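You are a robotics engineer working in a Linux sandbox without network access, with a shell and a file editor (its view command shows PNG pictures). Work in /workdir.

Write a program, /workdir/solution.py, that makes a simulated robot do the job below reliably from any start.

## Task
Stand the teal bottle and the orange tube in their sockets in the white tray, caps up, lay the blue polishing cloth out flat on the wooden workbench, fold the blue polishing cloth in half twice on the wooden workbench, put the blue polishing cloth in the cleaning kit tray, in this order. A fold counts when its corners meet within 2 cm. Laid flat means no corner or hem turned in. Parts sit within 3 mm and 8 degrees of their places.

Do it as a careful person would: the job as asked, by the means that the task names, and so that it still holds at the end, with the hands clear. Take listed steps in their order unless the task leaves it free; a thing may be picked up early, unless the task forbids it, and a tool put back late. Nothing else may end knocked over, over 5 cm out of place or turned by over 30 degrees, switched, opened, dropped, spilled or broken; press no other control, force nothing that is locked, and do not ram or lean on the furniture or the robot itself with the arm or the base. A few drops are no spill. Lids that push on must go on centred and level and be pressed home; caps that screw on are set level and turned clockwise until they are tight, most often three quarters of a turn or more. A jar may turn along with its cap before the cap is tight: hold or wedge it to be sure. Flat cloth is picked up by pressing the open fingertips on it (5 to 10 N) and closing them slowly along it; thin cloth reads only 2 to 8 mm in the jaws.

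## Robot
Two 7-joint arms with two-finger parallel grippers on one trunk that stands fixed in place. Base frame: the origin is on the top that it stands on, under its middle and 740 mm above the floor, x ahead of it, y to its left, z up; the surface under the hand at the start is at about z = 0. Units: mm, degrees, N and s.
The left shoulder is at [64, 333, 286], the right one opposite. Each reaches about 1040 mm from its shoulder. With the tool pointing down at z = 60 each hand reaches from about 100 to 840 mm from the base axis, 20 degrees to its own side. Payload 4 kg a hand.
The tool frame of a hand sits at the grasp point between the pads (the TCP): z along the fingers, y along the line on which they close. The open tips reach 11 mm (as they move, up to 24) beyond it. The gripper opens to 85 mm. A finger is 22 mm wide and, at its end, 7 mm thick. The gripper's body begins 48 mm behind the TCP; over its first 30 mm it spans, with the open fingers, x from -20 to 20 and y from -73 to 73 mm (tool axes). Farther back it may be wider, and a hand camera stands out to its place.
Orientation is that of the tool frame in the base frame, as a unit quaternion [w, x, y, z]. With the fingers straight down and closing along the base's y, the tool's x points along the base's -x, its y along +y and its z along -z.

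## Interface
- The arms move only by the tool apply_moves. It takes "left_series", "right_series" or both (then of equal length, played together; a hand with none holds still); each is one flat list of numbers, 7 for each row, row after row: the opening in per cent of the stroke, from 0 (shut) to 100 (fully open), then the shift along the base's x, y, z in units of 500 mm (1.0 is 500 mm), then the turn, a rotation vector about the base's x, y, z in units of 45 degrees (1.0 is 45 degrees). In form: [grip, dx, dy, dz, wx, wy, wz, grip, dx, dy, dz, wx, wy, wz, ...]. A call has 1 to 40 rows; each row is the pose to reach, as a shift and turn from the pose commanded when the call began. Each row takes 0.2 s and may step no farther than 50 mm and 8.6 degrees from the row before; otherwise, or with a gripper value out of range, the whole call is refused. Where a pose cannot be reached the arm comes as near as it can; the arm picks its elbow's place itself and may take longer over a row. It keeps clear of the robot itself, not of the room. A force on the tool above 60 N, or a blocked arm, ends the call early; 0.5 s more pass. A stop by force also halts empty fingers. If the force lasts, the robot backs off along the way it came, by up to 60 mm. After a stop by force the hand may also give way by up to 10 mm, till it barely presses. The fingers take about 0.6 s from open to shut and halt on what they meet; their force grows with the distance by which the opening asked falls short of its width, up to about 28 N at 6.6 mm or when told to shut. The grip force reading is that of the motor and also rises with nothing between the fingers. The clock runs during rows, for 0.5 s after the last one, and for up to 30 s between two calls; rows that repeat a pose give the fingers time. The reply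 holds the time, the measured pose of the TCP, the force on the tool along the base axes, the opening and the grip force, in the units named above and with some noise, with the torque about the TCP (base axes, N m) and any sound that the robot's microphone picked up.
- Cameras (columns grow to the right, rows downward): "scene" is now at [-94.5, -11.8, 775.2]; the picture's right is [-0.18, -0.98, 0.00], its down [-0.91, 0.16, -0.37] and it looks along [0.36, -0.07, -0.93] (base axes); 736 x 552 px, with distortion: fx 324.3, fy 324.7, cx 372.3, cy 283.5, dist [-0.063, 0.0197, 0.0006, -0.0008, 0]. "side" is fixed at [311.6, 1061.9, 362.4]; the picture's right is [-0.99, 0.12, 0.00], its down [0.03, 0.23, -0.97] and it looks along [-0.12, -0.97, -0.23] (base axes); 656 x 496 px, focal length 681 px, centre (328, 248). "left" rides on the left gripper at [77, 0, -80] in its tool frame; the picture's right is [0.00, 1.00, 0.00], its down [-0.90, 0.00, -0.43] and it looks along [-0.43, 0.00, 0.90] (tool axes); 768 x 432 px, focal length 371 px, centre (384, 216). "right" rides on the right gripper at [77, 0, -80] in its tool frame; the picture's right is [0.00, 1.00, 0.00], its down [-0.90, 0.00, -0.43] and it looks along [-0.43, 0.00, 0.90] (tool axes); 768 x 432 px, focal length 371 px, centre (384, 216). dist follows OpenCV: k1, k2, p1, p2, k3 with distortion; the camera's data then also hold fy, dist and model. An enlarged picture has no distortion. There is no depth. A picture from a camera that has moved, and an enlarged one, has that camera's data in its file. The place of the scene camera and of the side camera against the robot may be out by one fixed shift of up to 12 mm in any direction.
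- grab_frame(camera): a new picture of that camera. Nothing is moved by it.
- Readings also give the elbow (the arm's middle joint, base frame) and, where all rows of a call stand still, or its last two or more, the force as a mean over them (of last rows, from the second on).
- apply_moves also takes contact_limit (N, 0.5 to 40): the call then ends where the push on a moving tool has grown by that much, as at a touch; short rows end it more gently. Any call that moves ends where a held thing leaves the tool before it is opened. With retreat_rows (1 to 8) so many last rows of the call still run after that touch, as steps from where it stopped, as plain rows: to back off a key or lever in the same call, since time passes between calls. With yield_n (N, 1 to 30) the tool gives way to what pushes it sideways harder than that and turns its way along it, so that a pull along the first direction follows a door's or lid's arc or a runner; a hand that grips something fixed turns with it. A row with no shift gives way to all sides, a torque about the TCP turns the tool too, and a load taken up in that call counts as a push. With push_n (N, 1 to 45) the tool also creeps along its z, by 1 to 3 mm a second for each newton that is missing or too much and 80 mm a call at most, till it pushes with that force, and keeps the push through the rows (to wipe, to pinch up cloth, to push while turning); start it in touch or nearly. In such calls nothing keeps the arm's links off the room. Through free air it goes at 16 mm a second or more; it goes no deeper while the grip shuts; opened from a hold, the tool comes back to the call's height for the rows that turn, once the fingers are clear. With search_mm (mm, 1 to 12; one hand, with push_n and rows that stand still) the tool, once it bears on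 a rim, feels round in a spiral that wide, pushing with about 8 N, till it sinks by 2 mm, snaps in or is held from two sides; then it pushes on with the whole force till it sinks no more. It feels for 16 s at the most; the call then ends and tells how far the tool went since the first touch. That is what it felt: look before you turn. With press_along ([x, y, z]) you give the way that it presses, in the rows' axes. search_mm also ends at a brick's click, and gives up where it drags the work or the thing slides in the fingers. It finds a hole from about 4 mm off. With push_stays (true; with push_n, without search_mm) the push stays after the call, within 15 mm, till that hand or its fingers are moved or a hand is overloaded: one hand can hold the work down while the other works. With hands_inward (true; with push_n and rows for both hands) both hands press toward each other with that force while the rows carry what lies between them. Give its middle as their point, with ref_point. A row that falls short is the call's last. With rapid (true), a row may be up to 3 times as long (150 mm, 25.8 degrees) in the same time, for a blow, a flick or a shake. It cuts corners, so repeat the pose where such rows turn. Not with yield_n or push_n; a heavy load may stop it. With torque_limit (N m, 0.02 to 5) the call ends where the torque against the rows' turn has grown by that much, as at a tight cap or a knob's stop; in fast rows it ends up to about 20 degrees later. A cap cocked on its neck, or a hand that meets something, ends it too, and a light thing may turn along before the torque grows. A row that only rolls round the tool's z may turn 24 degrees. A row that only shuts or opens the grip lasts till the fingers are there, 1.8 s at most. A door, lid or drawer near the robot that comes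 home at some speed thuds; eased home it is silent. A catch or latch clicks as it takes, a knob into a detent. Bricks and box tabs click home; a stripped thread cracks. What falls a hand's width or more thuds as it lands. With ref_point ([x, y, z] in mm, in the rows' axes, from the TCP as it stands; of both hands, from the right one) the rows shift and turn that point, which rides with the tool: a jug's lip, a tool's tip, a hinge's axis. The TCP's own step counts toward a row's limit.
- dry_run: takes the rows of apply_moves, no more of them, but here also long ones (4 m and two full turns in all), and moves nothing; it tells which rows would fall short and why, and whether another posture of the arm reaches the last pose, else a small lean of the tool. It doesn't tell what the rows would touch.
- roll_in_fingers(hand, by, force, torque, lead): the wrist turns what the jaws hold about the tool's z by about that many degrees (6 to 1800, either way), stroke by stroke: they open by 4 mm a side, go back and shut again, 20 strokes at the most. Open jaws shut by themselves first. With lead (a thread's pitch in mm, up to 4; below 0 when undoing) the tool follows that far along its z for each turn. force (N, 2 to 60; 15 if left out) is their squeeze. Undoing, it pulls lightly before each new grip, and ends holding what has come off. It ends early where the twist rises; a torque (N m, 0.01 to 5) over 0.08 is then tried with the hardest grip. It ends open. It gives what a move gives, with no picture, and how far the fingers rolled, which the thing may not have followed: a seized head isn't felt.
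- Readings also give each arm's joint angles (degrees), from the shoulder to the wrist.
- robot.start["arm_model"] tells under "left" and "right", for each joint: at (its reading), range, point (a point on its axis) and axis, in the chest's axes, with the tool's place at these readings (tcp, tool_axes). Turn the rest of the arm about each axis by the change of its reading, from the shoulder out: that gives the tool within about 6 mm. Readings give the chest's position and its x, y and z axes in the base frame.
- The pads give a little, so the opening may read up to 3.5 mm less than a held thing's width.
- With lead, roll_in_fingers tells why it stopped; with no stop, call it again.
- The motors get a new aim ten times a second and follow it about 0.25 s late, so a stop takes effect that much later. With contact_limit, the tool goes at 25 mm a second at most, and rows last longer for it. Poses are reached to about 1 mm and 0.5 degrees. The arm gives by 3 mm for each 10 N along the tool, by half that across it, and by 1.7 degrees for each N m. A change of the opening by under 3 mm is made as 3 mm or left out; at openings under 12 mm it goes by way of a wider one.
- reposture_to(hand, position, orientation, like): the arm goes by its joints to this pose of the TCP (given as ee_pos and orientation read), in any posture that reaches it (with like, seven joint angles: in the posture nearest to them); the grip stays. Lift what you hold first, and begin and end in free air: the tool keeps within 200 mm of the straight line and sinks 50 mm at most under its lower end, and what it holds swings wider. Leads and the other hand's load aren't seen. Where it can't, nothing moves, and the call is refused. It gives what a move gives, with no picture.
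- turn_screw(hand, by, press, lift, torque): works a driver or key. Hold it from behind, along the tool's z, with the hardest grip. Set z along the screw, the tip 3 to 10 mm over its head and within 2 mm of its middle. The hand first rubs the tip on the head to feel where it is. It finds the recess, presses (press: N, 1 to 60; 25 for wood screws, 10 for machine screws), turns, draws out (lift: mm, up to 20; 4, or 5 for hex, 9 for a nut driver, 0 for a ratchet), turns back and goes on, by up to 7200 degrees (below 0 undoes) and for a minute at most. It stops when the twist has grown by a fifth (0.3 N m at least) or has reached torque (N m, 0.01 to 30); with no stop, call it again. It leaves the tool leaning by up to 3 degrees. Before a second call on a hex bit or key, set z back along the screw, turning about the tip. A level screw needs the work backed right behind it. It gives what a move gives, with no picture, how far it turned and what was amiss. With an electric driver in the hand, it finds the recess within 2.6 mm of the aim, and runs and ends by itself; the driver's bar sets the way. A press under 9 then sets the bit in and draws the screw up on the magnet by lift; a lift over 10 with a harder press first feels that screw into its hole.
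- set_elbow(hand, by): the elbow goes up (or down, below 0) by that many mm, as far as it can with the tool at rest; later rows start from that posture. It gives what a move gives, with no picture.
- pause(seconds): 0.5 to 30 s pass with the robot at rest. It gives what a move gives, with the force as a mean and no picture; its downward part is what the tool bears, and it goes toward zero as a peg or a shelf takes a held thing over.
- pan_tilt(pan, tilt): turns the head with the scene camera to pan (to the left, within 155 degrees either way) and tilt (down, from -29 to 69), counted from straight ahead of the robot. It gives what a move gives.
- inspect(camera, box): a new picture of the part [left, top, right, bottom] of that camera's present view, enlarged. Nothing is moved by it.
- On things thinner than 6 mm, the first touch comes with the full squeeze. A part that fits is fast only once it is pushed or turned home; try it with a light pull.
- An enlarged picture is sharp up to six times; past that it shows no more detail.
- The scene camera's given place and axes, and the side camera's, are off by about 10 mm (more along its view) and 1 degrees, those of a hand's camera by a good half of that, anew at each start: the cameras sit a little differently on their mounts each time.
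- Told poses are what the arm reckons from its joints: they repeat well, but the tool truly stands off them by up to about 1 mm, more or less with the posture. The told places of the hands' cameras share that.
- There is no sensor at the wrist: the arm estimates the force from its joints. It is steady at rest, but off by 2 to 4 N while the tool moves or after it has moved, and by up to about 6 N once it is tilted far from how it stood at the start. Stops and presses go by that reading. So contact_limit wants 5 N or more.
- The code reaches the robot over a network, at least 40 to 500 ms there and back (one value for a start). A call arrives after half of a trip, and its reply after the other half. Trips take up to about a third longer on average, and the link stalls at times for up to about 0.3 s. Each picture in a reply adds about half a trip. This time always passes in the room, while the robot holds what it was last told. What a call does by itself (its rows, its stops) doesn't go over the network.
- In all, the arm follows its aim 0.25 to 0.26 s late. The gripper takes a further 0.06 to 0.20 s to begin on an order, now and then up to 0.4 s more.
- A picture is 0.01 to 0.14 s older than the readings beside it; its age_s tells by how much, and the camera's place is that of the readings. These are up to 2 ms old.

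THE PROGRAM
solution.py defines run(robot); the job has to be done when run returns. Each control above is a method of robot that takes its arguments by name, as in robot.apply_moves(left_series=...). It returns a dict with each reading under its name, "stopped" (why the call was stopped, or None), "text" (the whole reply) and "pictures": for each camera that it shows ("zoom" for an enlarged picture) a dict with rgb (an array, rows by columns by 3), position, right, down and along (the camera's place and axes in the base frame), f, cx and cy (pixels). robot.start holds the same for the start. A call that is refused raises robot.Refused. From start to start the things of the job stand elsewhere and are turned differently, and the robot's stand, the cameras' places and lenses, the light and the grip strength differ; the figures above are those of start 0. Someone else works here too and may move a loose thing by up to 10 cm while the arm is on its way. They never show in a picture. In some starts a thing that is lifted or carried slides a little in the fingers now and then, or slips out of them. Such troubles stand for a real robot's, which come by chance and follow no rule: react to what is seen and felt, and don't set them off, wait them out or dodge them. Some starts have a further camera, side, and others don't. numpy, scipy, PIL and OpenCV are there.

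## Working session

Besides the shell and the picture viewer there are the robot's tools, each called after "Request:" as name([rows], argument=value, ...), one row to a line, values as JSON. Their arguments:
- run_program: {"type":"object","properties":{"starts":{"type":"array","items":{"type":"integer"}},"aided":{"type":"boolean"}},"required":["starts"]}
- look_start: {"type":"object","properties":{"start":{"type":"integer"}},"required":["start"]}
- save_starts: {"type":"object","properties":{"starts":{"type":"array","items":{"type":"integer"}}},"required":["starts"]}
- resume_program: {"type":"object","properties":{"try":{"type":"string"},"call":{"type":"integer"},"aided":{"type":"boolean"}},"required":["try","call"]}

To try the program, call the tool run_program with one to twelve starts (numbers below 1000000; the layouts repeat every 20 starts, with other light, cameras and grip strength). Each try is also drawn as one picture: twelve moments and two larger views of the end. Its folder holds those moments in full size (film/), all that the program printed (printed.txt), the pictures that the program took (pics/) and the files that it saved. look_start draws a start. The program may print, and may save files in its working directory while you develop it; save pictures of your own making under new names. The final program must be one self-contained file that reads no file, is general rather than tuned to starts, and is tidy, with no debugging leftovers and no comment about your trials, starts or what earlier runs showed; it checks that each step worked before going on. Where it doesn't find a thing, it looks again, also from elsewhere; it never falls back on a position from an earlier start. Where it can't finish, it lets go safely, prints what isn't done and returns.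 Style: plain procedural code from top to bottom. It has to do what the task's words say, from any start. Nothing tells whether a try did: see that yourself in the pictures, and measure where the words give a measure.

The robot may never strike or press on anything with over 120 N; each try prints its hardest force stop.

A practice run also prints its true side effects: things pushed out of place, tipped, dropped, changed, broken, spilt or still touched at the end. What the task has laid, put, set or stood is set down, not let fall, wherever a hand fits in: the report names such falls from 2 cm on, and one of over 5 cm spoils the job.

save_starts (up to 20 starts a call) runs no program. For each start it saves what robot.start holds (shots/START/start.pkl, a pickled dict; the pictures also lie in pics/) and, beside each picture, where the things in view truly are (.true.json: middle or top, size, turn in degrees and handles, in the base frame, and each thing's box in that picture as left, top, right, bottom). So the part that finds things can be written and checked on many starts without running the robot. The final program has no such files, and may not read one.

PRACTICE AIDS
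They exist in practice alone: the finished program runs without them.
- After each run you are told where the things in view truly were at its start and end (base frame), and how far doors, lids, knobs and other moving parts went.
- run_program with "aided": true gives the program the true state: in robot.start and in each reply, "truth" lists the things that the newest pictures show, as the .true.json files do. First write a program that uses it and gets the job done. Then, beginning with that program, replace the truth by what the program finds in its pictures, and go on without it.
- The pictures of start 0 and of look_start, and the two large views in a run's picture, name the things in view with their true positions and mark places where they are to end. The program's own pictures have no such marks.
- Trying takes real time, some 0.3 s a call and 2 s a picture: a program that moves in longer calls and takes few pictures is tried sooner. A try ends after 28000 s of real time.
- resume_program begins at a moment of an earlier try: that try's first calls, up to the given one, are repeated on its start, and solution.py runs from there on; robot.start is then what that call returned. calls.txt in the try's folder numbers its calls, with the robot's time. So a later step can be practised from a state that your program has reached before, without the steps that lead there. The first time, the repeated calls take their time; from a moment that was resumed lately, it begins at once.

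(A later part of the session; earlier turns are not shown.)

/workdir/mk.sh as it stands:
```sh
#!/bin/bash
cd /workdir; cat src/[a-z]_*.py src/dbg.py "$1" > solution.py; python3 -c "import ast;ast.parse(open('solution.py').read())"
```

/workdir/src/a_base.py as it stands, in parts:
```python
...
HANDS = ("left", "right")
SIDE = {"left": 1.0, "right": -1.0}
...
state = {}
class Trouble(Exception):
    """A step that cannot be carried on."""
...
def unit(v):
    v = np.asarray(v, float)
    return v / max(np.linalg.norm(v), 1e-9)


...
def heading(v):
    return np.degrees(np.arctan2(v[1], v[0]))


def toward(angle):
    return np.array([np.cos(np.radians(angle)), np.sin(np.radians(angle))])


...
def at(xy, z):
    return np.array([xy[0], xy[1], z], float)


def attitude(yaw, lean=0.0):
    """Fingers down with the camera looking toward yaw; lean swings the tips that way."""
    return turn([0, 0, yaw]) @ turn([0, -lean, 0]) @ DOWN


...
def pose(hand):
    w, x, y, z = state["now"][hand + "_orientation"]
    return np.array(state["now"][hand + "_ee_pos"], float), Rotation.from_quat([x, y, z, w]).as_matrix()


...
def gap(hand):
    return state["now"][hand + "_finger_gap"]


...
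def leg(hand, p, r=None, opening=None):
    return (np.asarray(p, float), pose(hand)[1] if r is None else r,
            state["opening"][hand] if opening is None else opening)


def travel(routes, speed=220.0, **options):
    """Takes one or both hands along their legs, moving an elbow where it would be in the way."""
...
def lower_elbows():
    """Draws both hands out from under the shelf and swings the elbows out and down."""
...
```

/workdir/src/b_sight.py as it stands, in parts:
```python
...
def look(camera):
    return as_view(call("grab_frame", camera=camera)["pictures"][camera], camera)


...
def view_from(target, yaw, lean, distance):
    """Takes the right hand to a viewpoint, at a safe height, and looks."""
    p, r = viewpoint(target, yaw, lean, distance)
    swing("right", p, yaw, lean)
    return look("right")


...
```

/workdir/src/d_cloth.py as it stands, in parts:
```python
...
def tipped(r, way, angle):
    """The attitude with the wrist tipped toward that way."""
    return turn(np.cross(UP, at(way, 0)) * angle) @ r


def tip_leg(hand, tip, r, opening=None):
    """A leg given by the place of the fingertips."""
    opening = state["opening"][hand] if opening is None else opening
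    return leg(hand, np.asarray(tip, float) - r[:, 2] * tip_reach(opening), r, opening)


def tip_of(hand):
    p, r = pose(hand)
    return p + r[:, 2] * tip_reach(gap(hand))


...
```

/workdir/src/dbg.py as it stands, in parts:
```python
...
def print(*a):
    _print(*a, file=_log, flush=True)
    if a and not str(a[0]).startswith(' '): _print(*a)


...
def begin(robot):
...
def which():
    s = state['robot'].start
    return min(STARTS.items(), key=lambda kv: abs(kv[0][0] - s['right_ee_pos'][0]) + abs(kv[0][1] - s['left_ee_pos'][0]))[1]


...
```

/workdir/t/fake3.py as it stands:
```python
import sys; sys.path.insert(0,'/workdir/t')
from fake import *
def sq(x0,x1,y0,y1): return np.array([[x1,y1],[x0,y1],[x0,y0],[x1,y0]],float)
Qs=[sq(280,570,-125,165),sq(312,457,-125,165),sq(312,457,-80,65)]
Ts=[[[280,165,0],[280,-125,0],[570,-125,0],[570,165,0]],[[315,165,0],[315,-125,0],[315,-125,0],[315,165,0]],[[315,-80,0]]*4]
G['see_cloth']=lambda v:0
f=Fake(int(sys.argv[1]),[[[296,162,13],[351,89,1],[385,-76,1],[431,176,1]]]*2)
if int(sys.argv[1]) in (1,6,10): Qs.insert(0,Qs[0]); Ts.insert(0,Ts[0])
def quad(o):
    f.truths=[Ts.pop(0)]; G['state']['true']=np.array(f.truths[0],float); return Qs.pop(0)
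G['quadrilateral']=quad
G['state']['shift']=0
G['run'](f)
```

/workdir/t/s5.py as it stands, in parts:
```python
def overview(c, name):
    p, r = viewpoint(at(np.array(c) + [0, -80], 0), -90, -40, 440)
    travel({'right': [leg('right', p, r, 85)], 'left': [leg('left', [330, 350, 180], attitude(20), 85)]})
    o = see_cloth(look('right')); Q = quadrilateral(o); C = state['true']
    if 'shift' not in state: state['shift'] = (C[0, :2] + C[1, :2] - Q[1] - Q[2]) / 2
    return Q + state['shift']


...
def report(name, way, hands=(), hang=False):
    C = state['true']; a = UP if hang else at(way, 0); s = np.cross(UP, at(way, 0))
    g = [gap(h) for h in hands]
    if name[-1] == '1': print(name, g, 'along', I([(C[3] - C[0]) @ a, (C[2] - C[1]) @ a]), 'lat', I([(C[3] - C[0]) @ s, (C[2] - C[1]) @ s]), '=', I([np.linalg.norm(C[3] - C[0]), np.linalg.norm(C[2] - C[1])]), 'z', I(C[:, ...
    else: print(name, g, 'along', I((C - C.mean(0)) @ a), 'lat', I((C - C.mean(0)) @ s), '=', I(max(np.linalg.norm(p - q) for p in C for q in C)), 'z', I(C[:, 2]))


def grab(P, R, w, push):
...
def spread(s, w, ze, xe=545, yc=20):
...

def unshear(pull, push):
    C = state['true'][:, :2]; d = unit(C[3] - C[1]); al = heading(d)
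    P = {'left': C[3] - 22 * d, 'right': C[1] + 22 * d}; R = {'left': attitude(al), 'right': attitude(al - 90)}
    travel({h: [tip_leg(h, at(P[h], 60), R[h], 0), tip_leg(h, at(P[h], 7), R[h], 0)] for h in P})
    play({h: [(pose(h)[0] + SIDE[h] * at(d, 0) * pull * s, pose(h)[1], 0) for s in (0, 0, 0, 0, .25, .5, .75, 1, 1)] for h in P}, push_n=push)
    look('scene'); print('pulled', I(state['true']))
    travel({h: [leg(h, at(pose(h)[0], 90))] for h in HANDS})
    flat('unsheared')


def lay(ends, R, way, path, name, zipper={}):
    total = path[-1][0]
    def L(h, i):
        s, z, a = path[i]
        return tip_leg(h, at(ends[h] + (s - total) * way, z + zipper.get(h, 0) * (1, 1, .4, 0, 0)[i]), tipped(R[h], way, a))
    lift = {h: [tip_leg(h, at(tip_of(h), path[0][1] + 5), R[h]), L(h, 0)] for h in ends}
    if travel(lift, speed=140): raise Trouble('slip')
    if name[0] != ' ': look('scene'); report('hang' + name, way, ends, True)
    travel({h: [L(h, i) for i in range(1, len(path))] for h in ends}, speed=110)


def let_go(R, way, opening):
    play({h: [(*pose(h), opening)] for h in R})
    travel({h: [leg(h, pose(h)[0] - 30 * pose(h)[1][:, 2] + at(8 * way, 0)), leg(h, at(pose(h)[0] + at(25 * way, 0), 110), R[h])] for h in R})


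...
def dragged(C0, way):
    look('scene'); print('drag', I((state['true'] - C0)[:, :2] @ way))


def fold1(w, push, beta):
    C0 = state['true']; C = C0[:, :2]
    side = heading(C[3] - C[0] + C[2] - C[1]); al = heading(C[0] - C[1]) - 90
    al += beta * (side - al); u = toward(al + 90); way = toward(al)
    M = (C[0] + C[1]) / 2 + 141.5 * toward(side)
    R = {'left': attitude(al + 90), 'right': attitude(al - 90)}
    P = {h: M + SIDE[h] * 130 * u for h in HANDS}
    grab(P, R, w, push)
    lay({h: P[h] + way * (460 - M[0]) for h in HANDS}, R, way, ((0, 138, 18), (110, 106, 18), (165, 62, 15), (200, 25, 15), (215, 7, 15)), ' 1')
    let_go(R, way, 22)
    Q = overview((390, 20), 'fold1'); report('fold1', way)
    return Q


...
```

View /workdir/v/a.png

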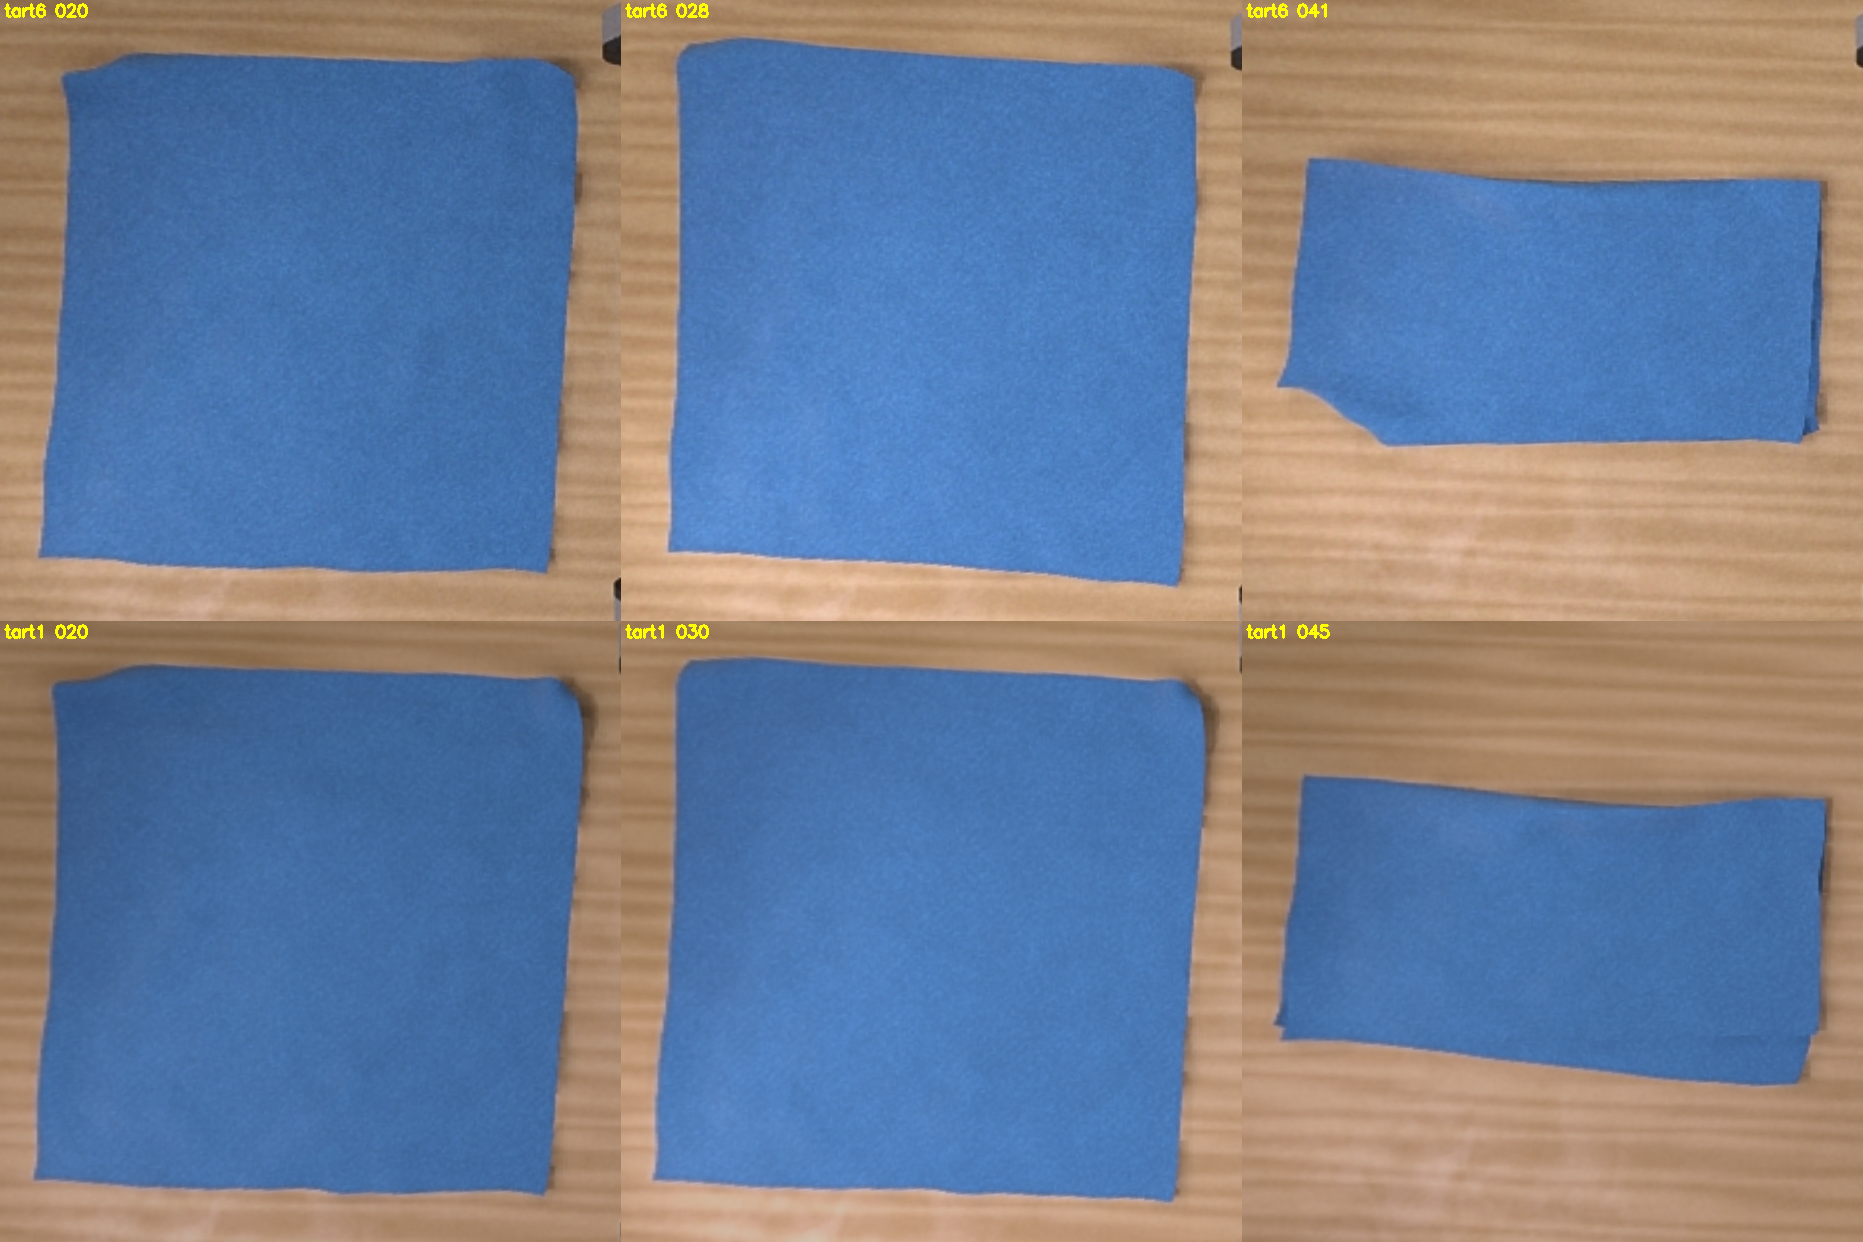

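```bash
cd /workdir && python3 - <<'EOF'
import cv2,numpy as np
F=['runs/017_start6/pics/030_right.png','runs/017_start6/pics/039_right.png','runs/017_start6/pics/057_right.png','runs/017_start6/pics/033_right.png','runs/017_start6/pics/084_right.png','runs/017_start6/pics/092_right.png']
ims=[cv2.resize(cv2.imread(f)[130:432,184:584],None,fx=1.55,fy=1.55,interpolation=cv2.INTER_CUBIC) for f in F]
cv2.imwrite('v/a.png',np.vstack([np.hstack(ims[:3]),np.hstack(ims[3:])]))
EOF
```

```text
(no output)
```

View /workdir/v/a.png

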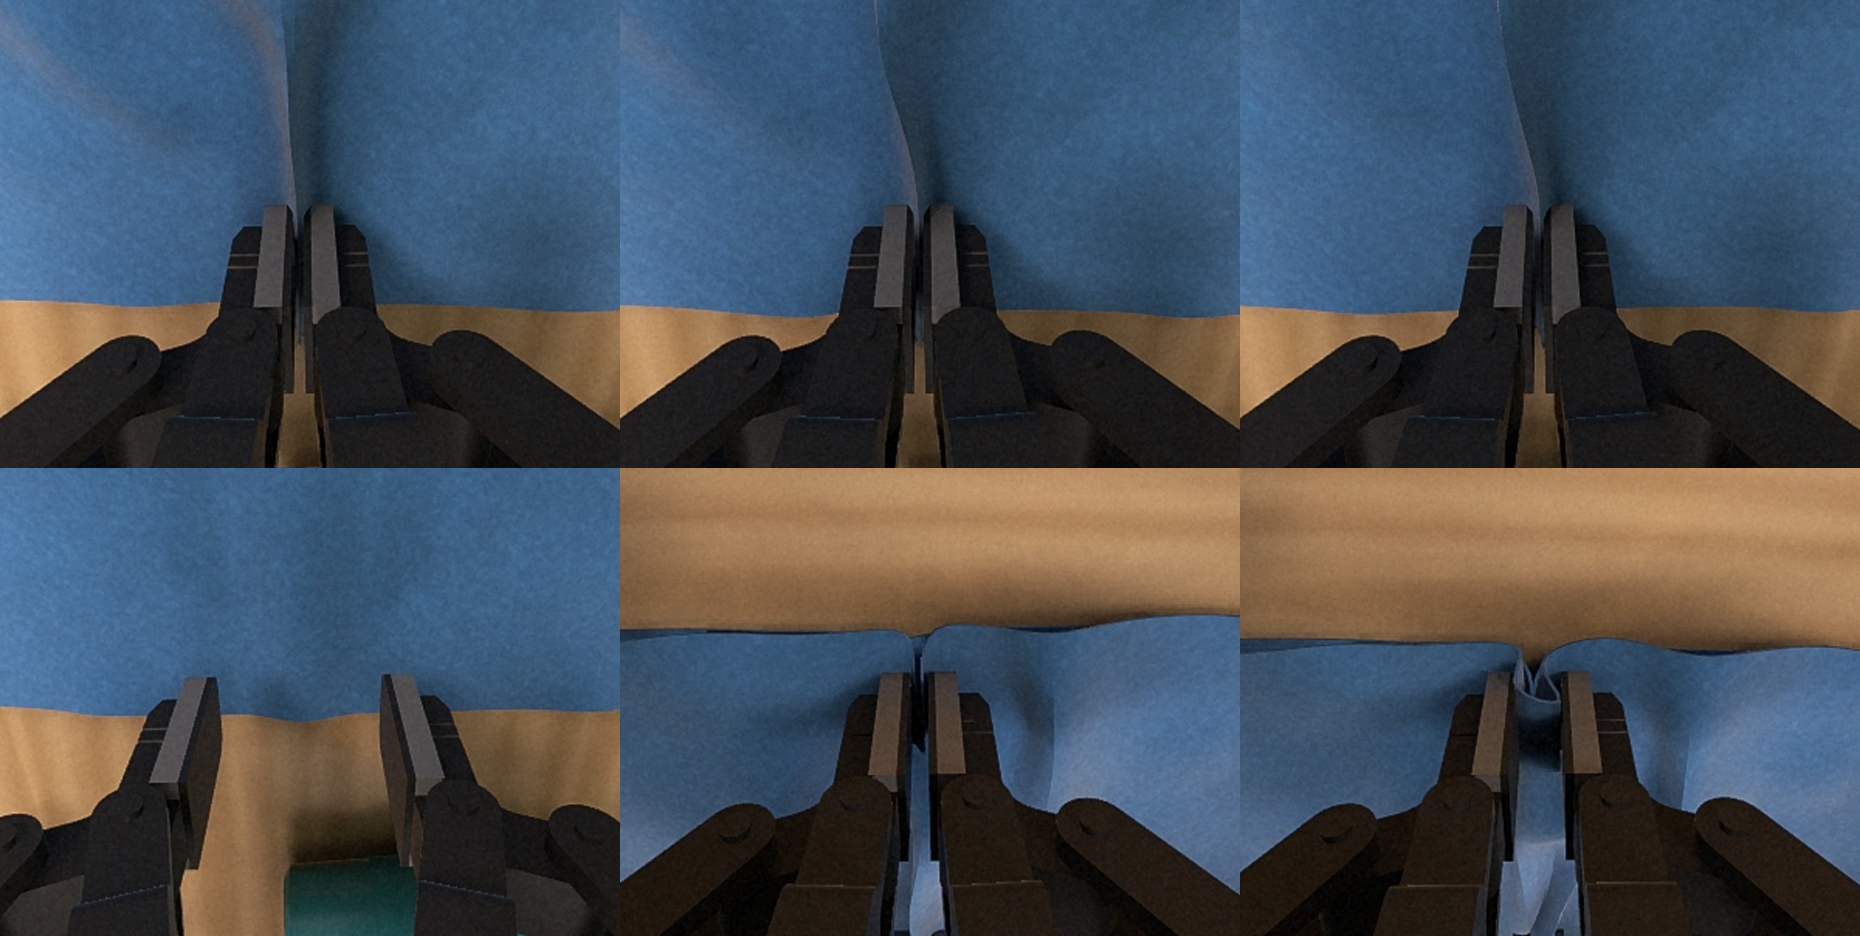

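```bash
cd /workdir && python3 - <<'EOF'
s=open('t/s5.py').read()
head=s[:s.index('def unshear(')]
mid=s[s.index('def lay('):s.index('def fold1(')]
body='''def fold1(w, push, off):
    C0 = state['true']; C = C0[:, :2]
    side = heading(C[3] - C[0] + C[2] - C[1]); al = heading(C[0] - C[1]) - 90
    u = toward(al + 90); way = toward(al)
    M = (C[0] + C[1]) / 2 + 144.5 * toward(side)
    R = {'left': attitude(al + 90), 'right': attitude(al - 90)}
    P = {h: M + SIDE[h] * 130 * u + off[h == 'right'] * way for h in HANDS}
    grab(P, R, w, push); g = [gap(h) for h in HANDS]
    lay({h: P[h] + way * (450 - M[0]) for h in HANDS}, R, way, ((0, 132, 18), (110, 98, 18), (160, 58, 15), (192, 24, 15), (207, 7, 15)), ' 1')
    let_go(R, way, 30)
    Q = overview((390, 20), 'fold1'); print(g); report('fold1', way)
    return Q


def fold2(Q, w, push, inset):
    C0 = state['true']; C = C0[:, :2]
    way = unit(C[0] + C[3] - C[1] - C[2]); al = heading(way) - 90; n = toward(al)
    R = {'right': attitude(al, 6), 'left': attitude(al + 180, 6)}
    P = {'left': (Q[0] + Q[3]) / 2 - 18 * n, 'right': C.mean(0) + inset * n}
    travel({'left': [leg('left', [450, 250, 150], attitude(150))], 'right': [leg('right', [330, -100, 170], attitude(-20))]})
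    grab(P, R, w, push); dragged(C0, way)
    lay({h: P[h] + way * 75 for h in P}, R, way, ((0, 128, 25), (120, 90, 25), (165, 56, 22), (197, 22, 20), (212, 8, 20)), '2')
    let_go(R, way, 34)
    travel({'left': [leg('left', [450, 300, 150], attitude(110))]})
    Q = overview((390, 20), 'fold2'); report('fold2', way)
    return Q


def to_tray(Q, inset, w, aside, centre):
    C0 = state['true']
    a, b = Q[0], Q[1]
    al = heading(a - b); u = toward(al + 90)
    grab({'right': (a + b) / 2 - inset * u - aside * toward(al)}, {'right': attitude(al)}, w, 10); dragged(C0, u)
    way = np.array([1., 0]); R = attitude(-90)
    def L(x, z, a): return tip_leg('right', at(centre + x * way + [0, aside], z), tipped(R, way, a))
    if travel({'right': [tip_leg('right', at(tip_of('right'), 170), pose('right')[1]), L(-160, 170, 22), L(-160, 120, 25)]}, speed=140): raise Trouble('slip')
    look('scene'); report('hang3', way, ['right'], True)
    travel({'right': [L(-70, 108, 22), L(-5, 58, 15), L(80 - inset, 16, 8)]}, speed=110)
    let_go({'right': R}, way * .3, w * .6)
    view_from(at(centre, 0), -60, -20, 330)
    report('tray', way); print('t', state['now']['time'])


ORDER = [0, 1, 2, 4, 5, 6, 7, 8, 9, 10, 11, 12]


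def run(robot):
    begin(robot)
    i = ORDER.index(which())
    v = (((60, 68)[i % 2], 9, ((0, 0), (4, -4), (-4, 4))[i // 4]), ((66, 74, 82)[i % 3], 10, (18, 28)[i // 6]), ((44, 68, 0), (50, 80, 0), (44, 68, 22), (50, 80, 22))[i % 4])
    print('V', v)
    lower_elbows()
    try:
        spread(7, 54, 24)
        Q = fold1(*v[0])
        Q = fold2(Q, *v[1])
        to_tray(Q, *v[2], np.array([340., -353]))
    except Trouble as e:
        print('TROUBLE', e)
'''
open('t/s6.py','w').write(head+mid+body)
f=open('t/fake3.py').read().replace("if int(sys.argv[1]) in (1,6,10)","if 0")
open('t/fake3.py','w').write(f)
EOF
./mk.sh t/s6.py && cd /tmp && for k in 0 2 12; do python3 /workdir/t/fake3.py $k | tail -2;  grep -E "SHORT|elbow" log.txt | head -20; done
```

```text
tray [] along 0 0 0 0 lat 0 0 0 0 = 0 z 0 0 0 0
t 109.20000000000002
  elbow left -50 11 11
  elbow right -100 11 11
  elbow left -50 12 12
  elbow left -50 17 17
tray [] along 0 0 0 0 lat 0 0 0 0 = 0 z 0 0 0 0
t 109.4
  elbow left -50 11 11
  elbow right -100 11 11
  elbow left -50 12 12
  elbow left -50 17 17
tray [] along 0 0 0 0 lat 0 0 0 0 = 0 z 0 0 0 0
t 109.00000000000001
  elbow left -50 11 11
  elbow right -100 11 11
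  elbow left -50 12 12
  elbow left -50 17 17
```

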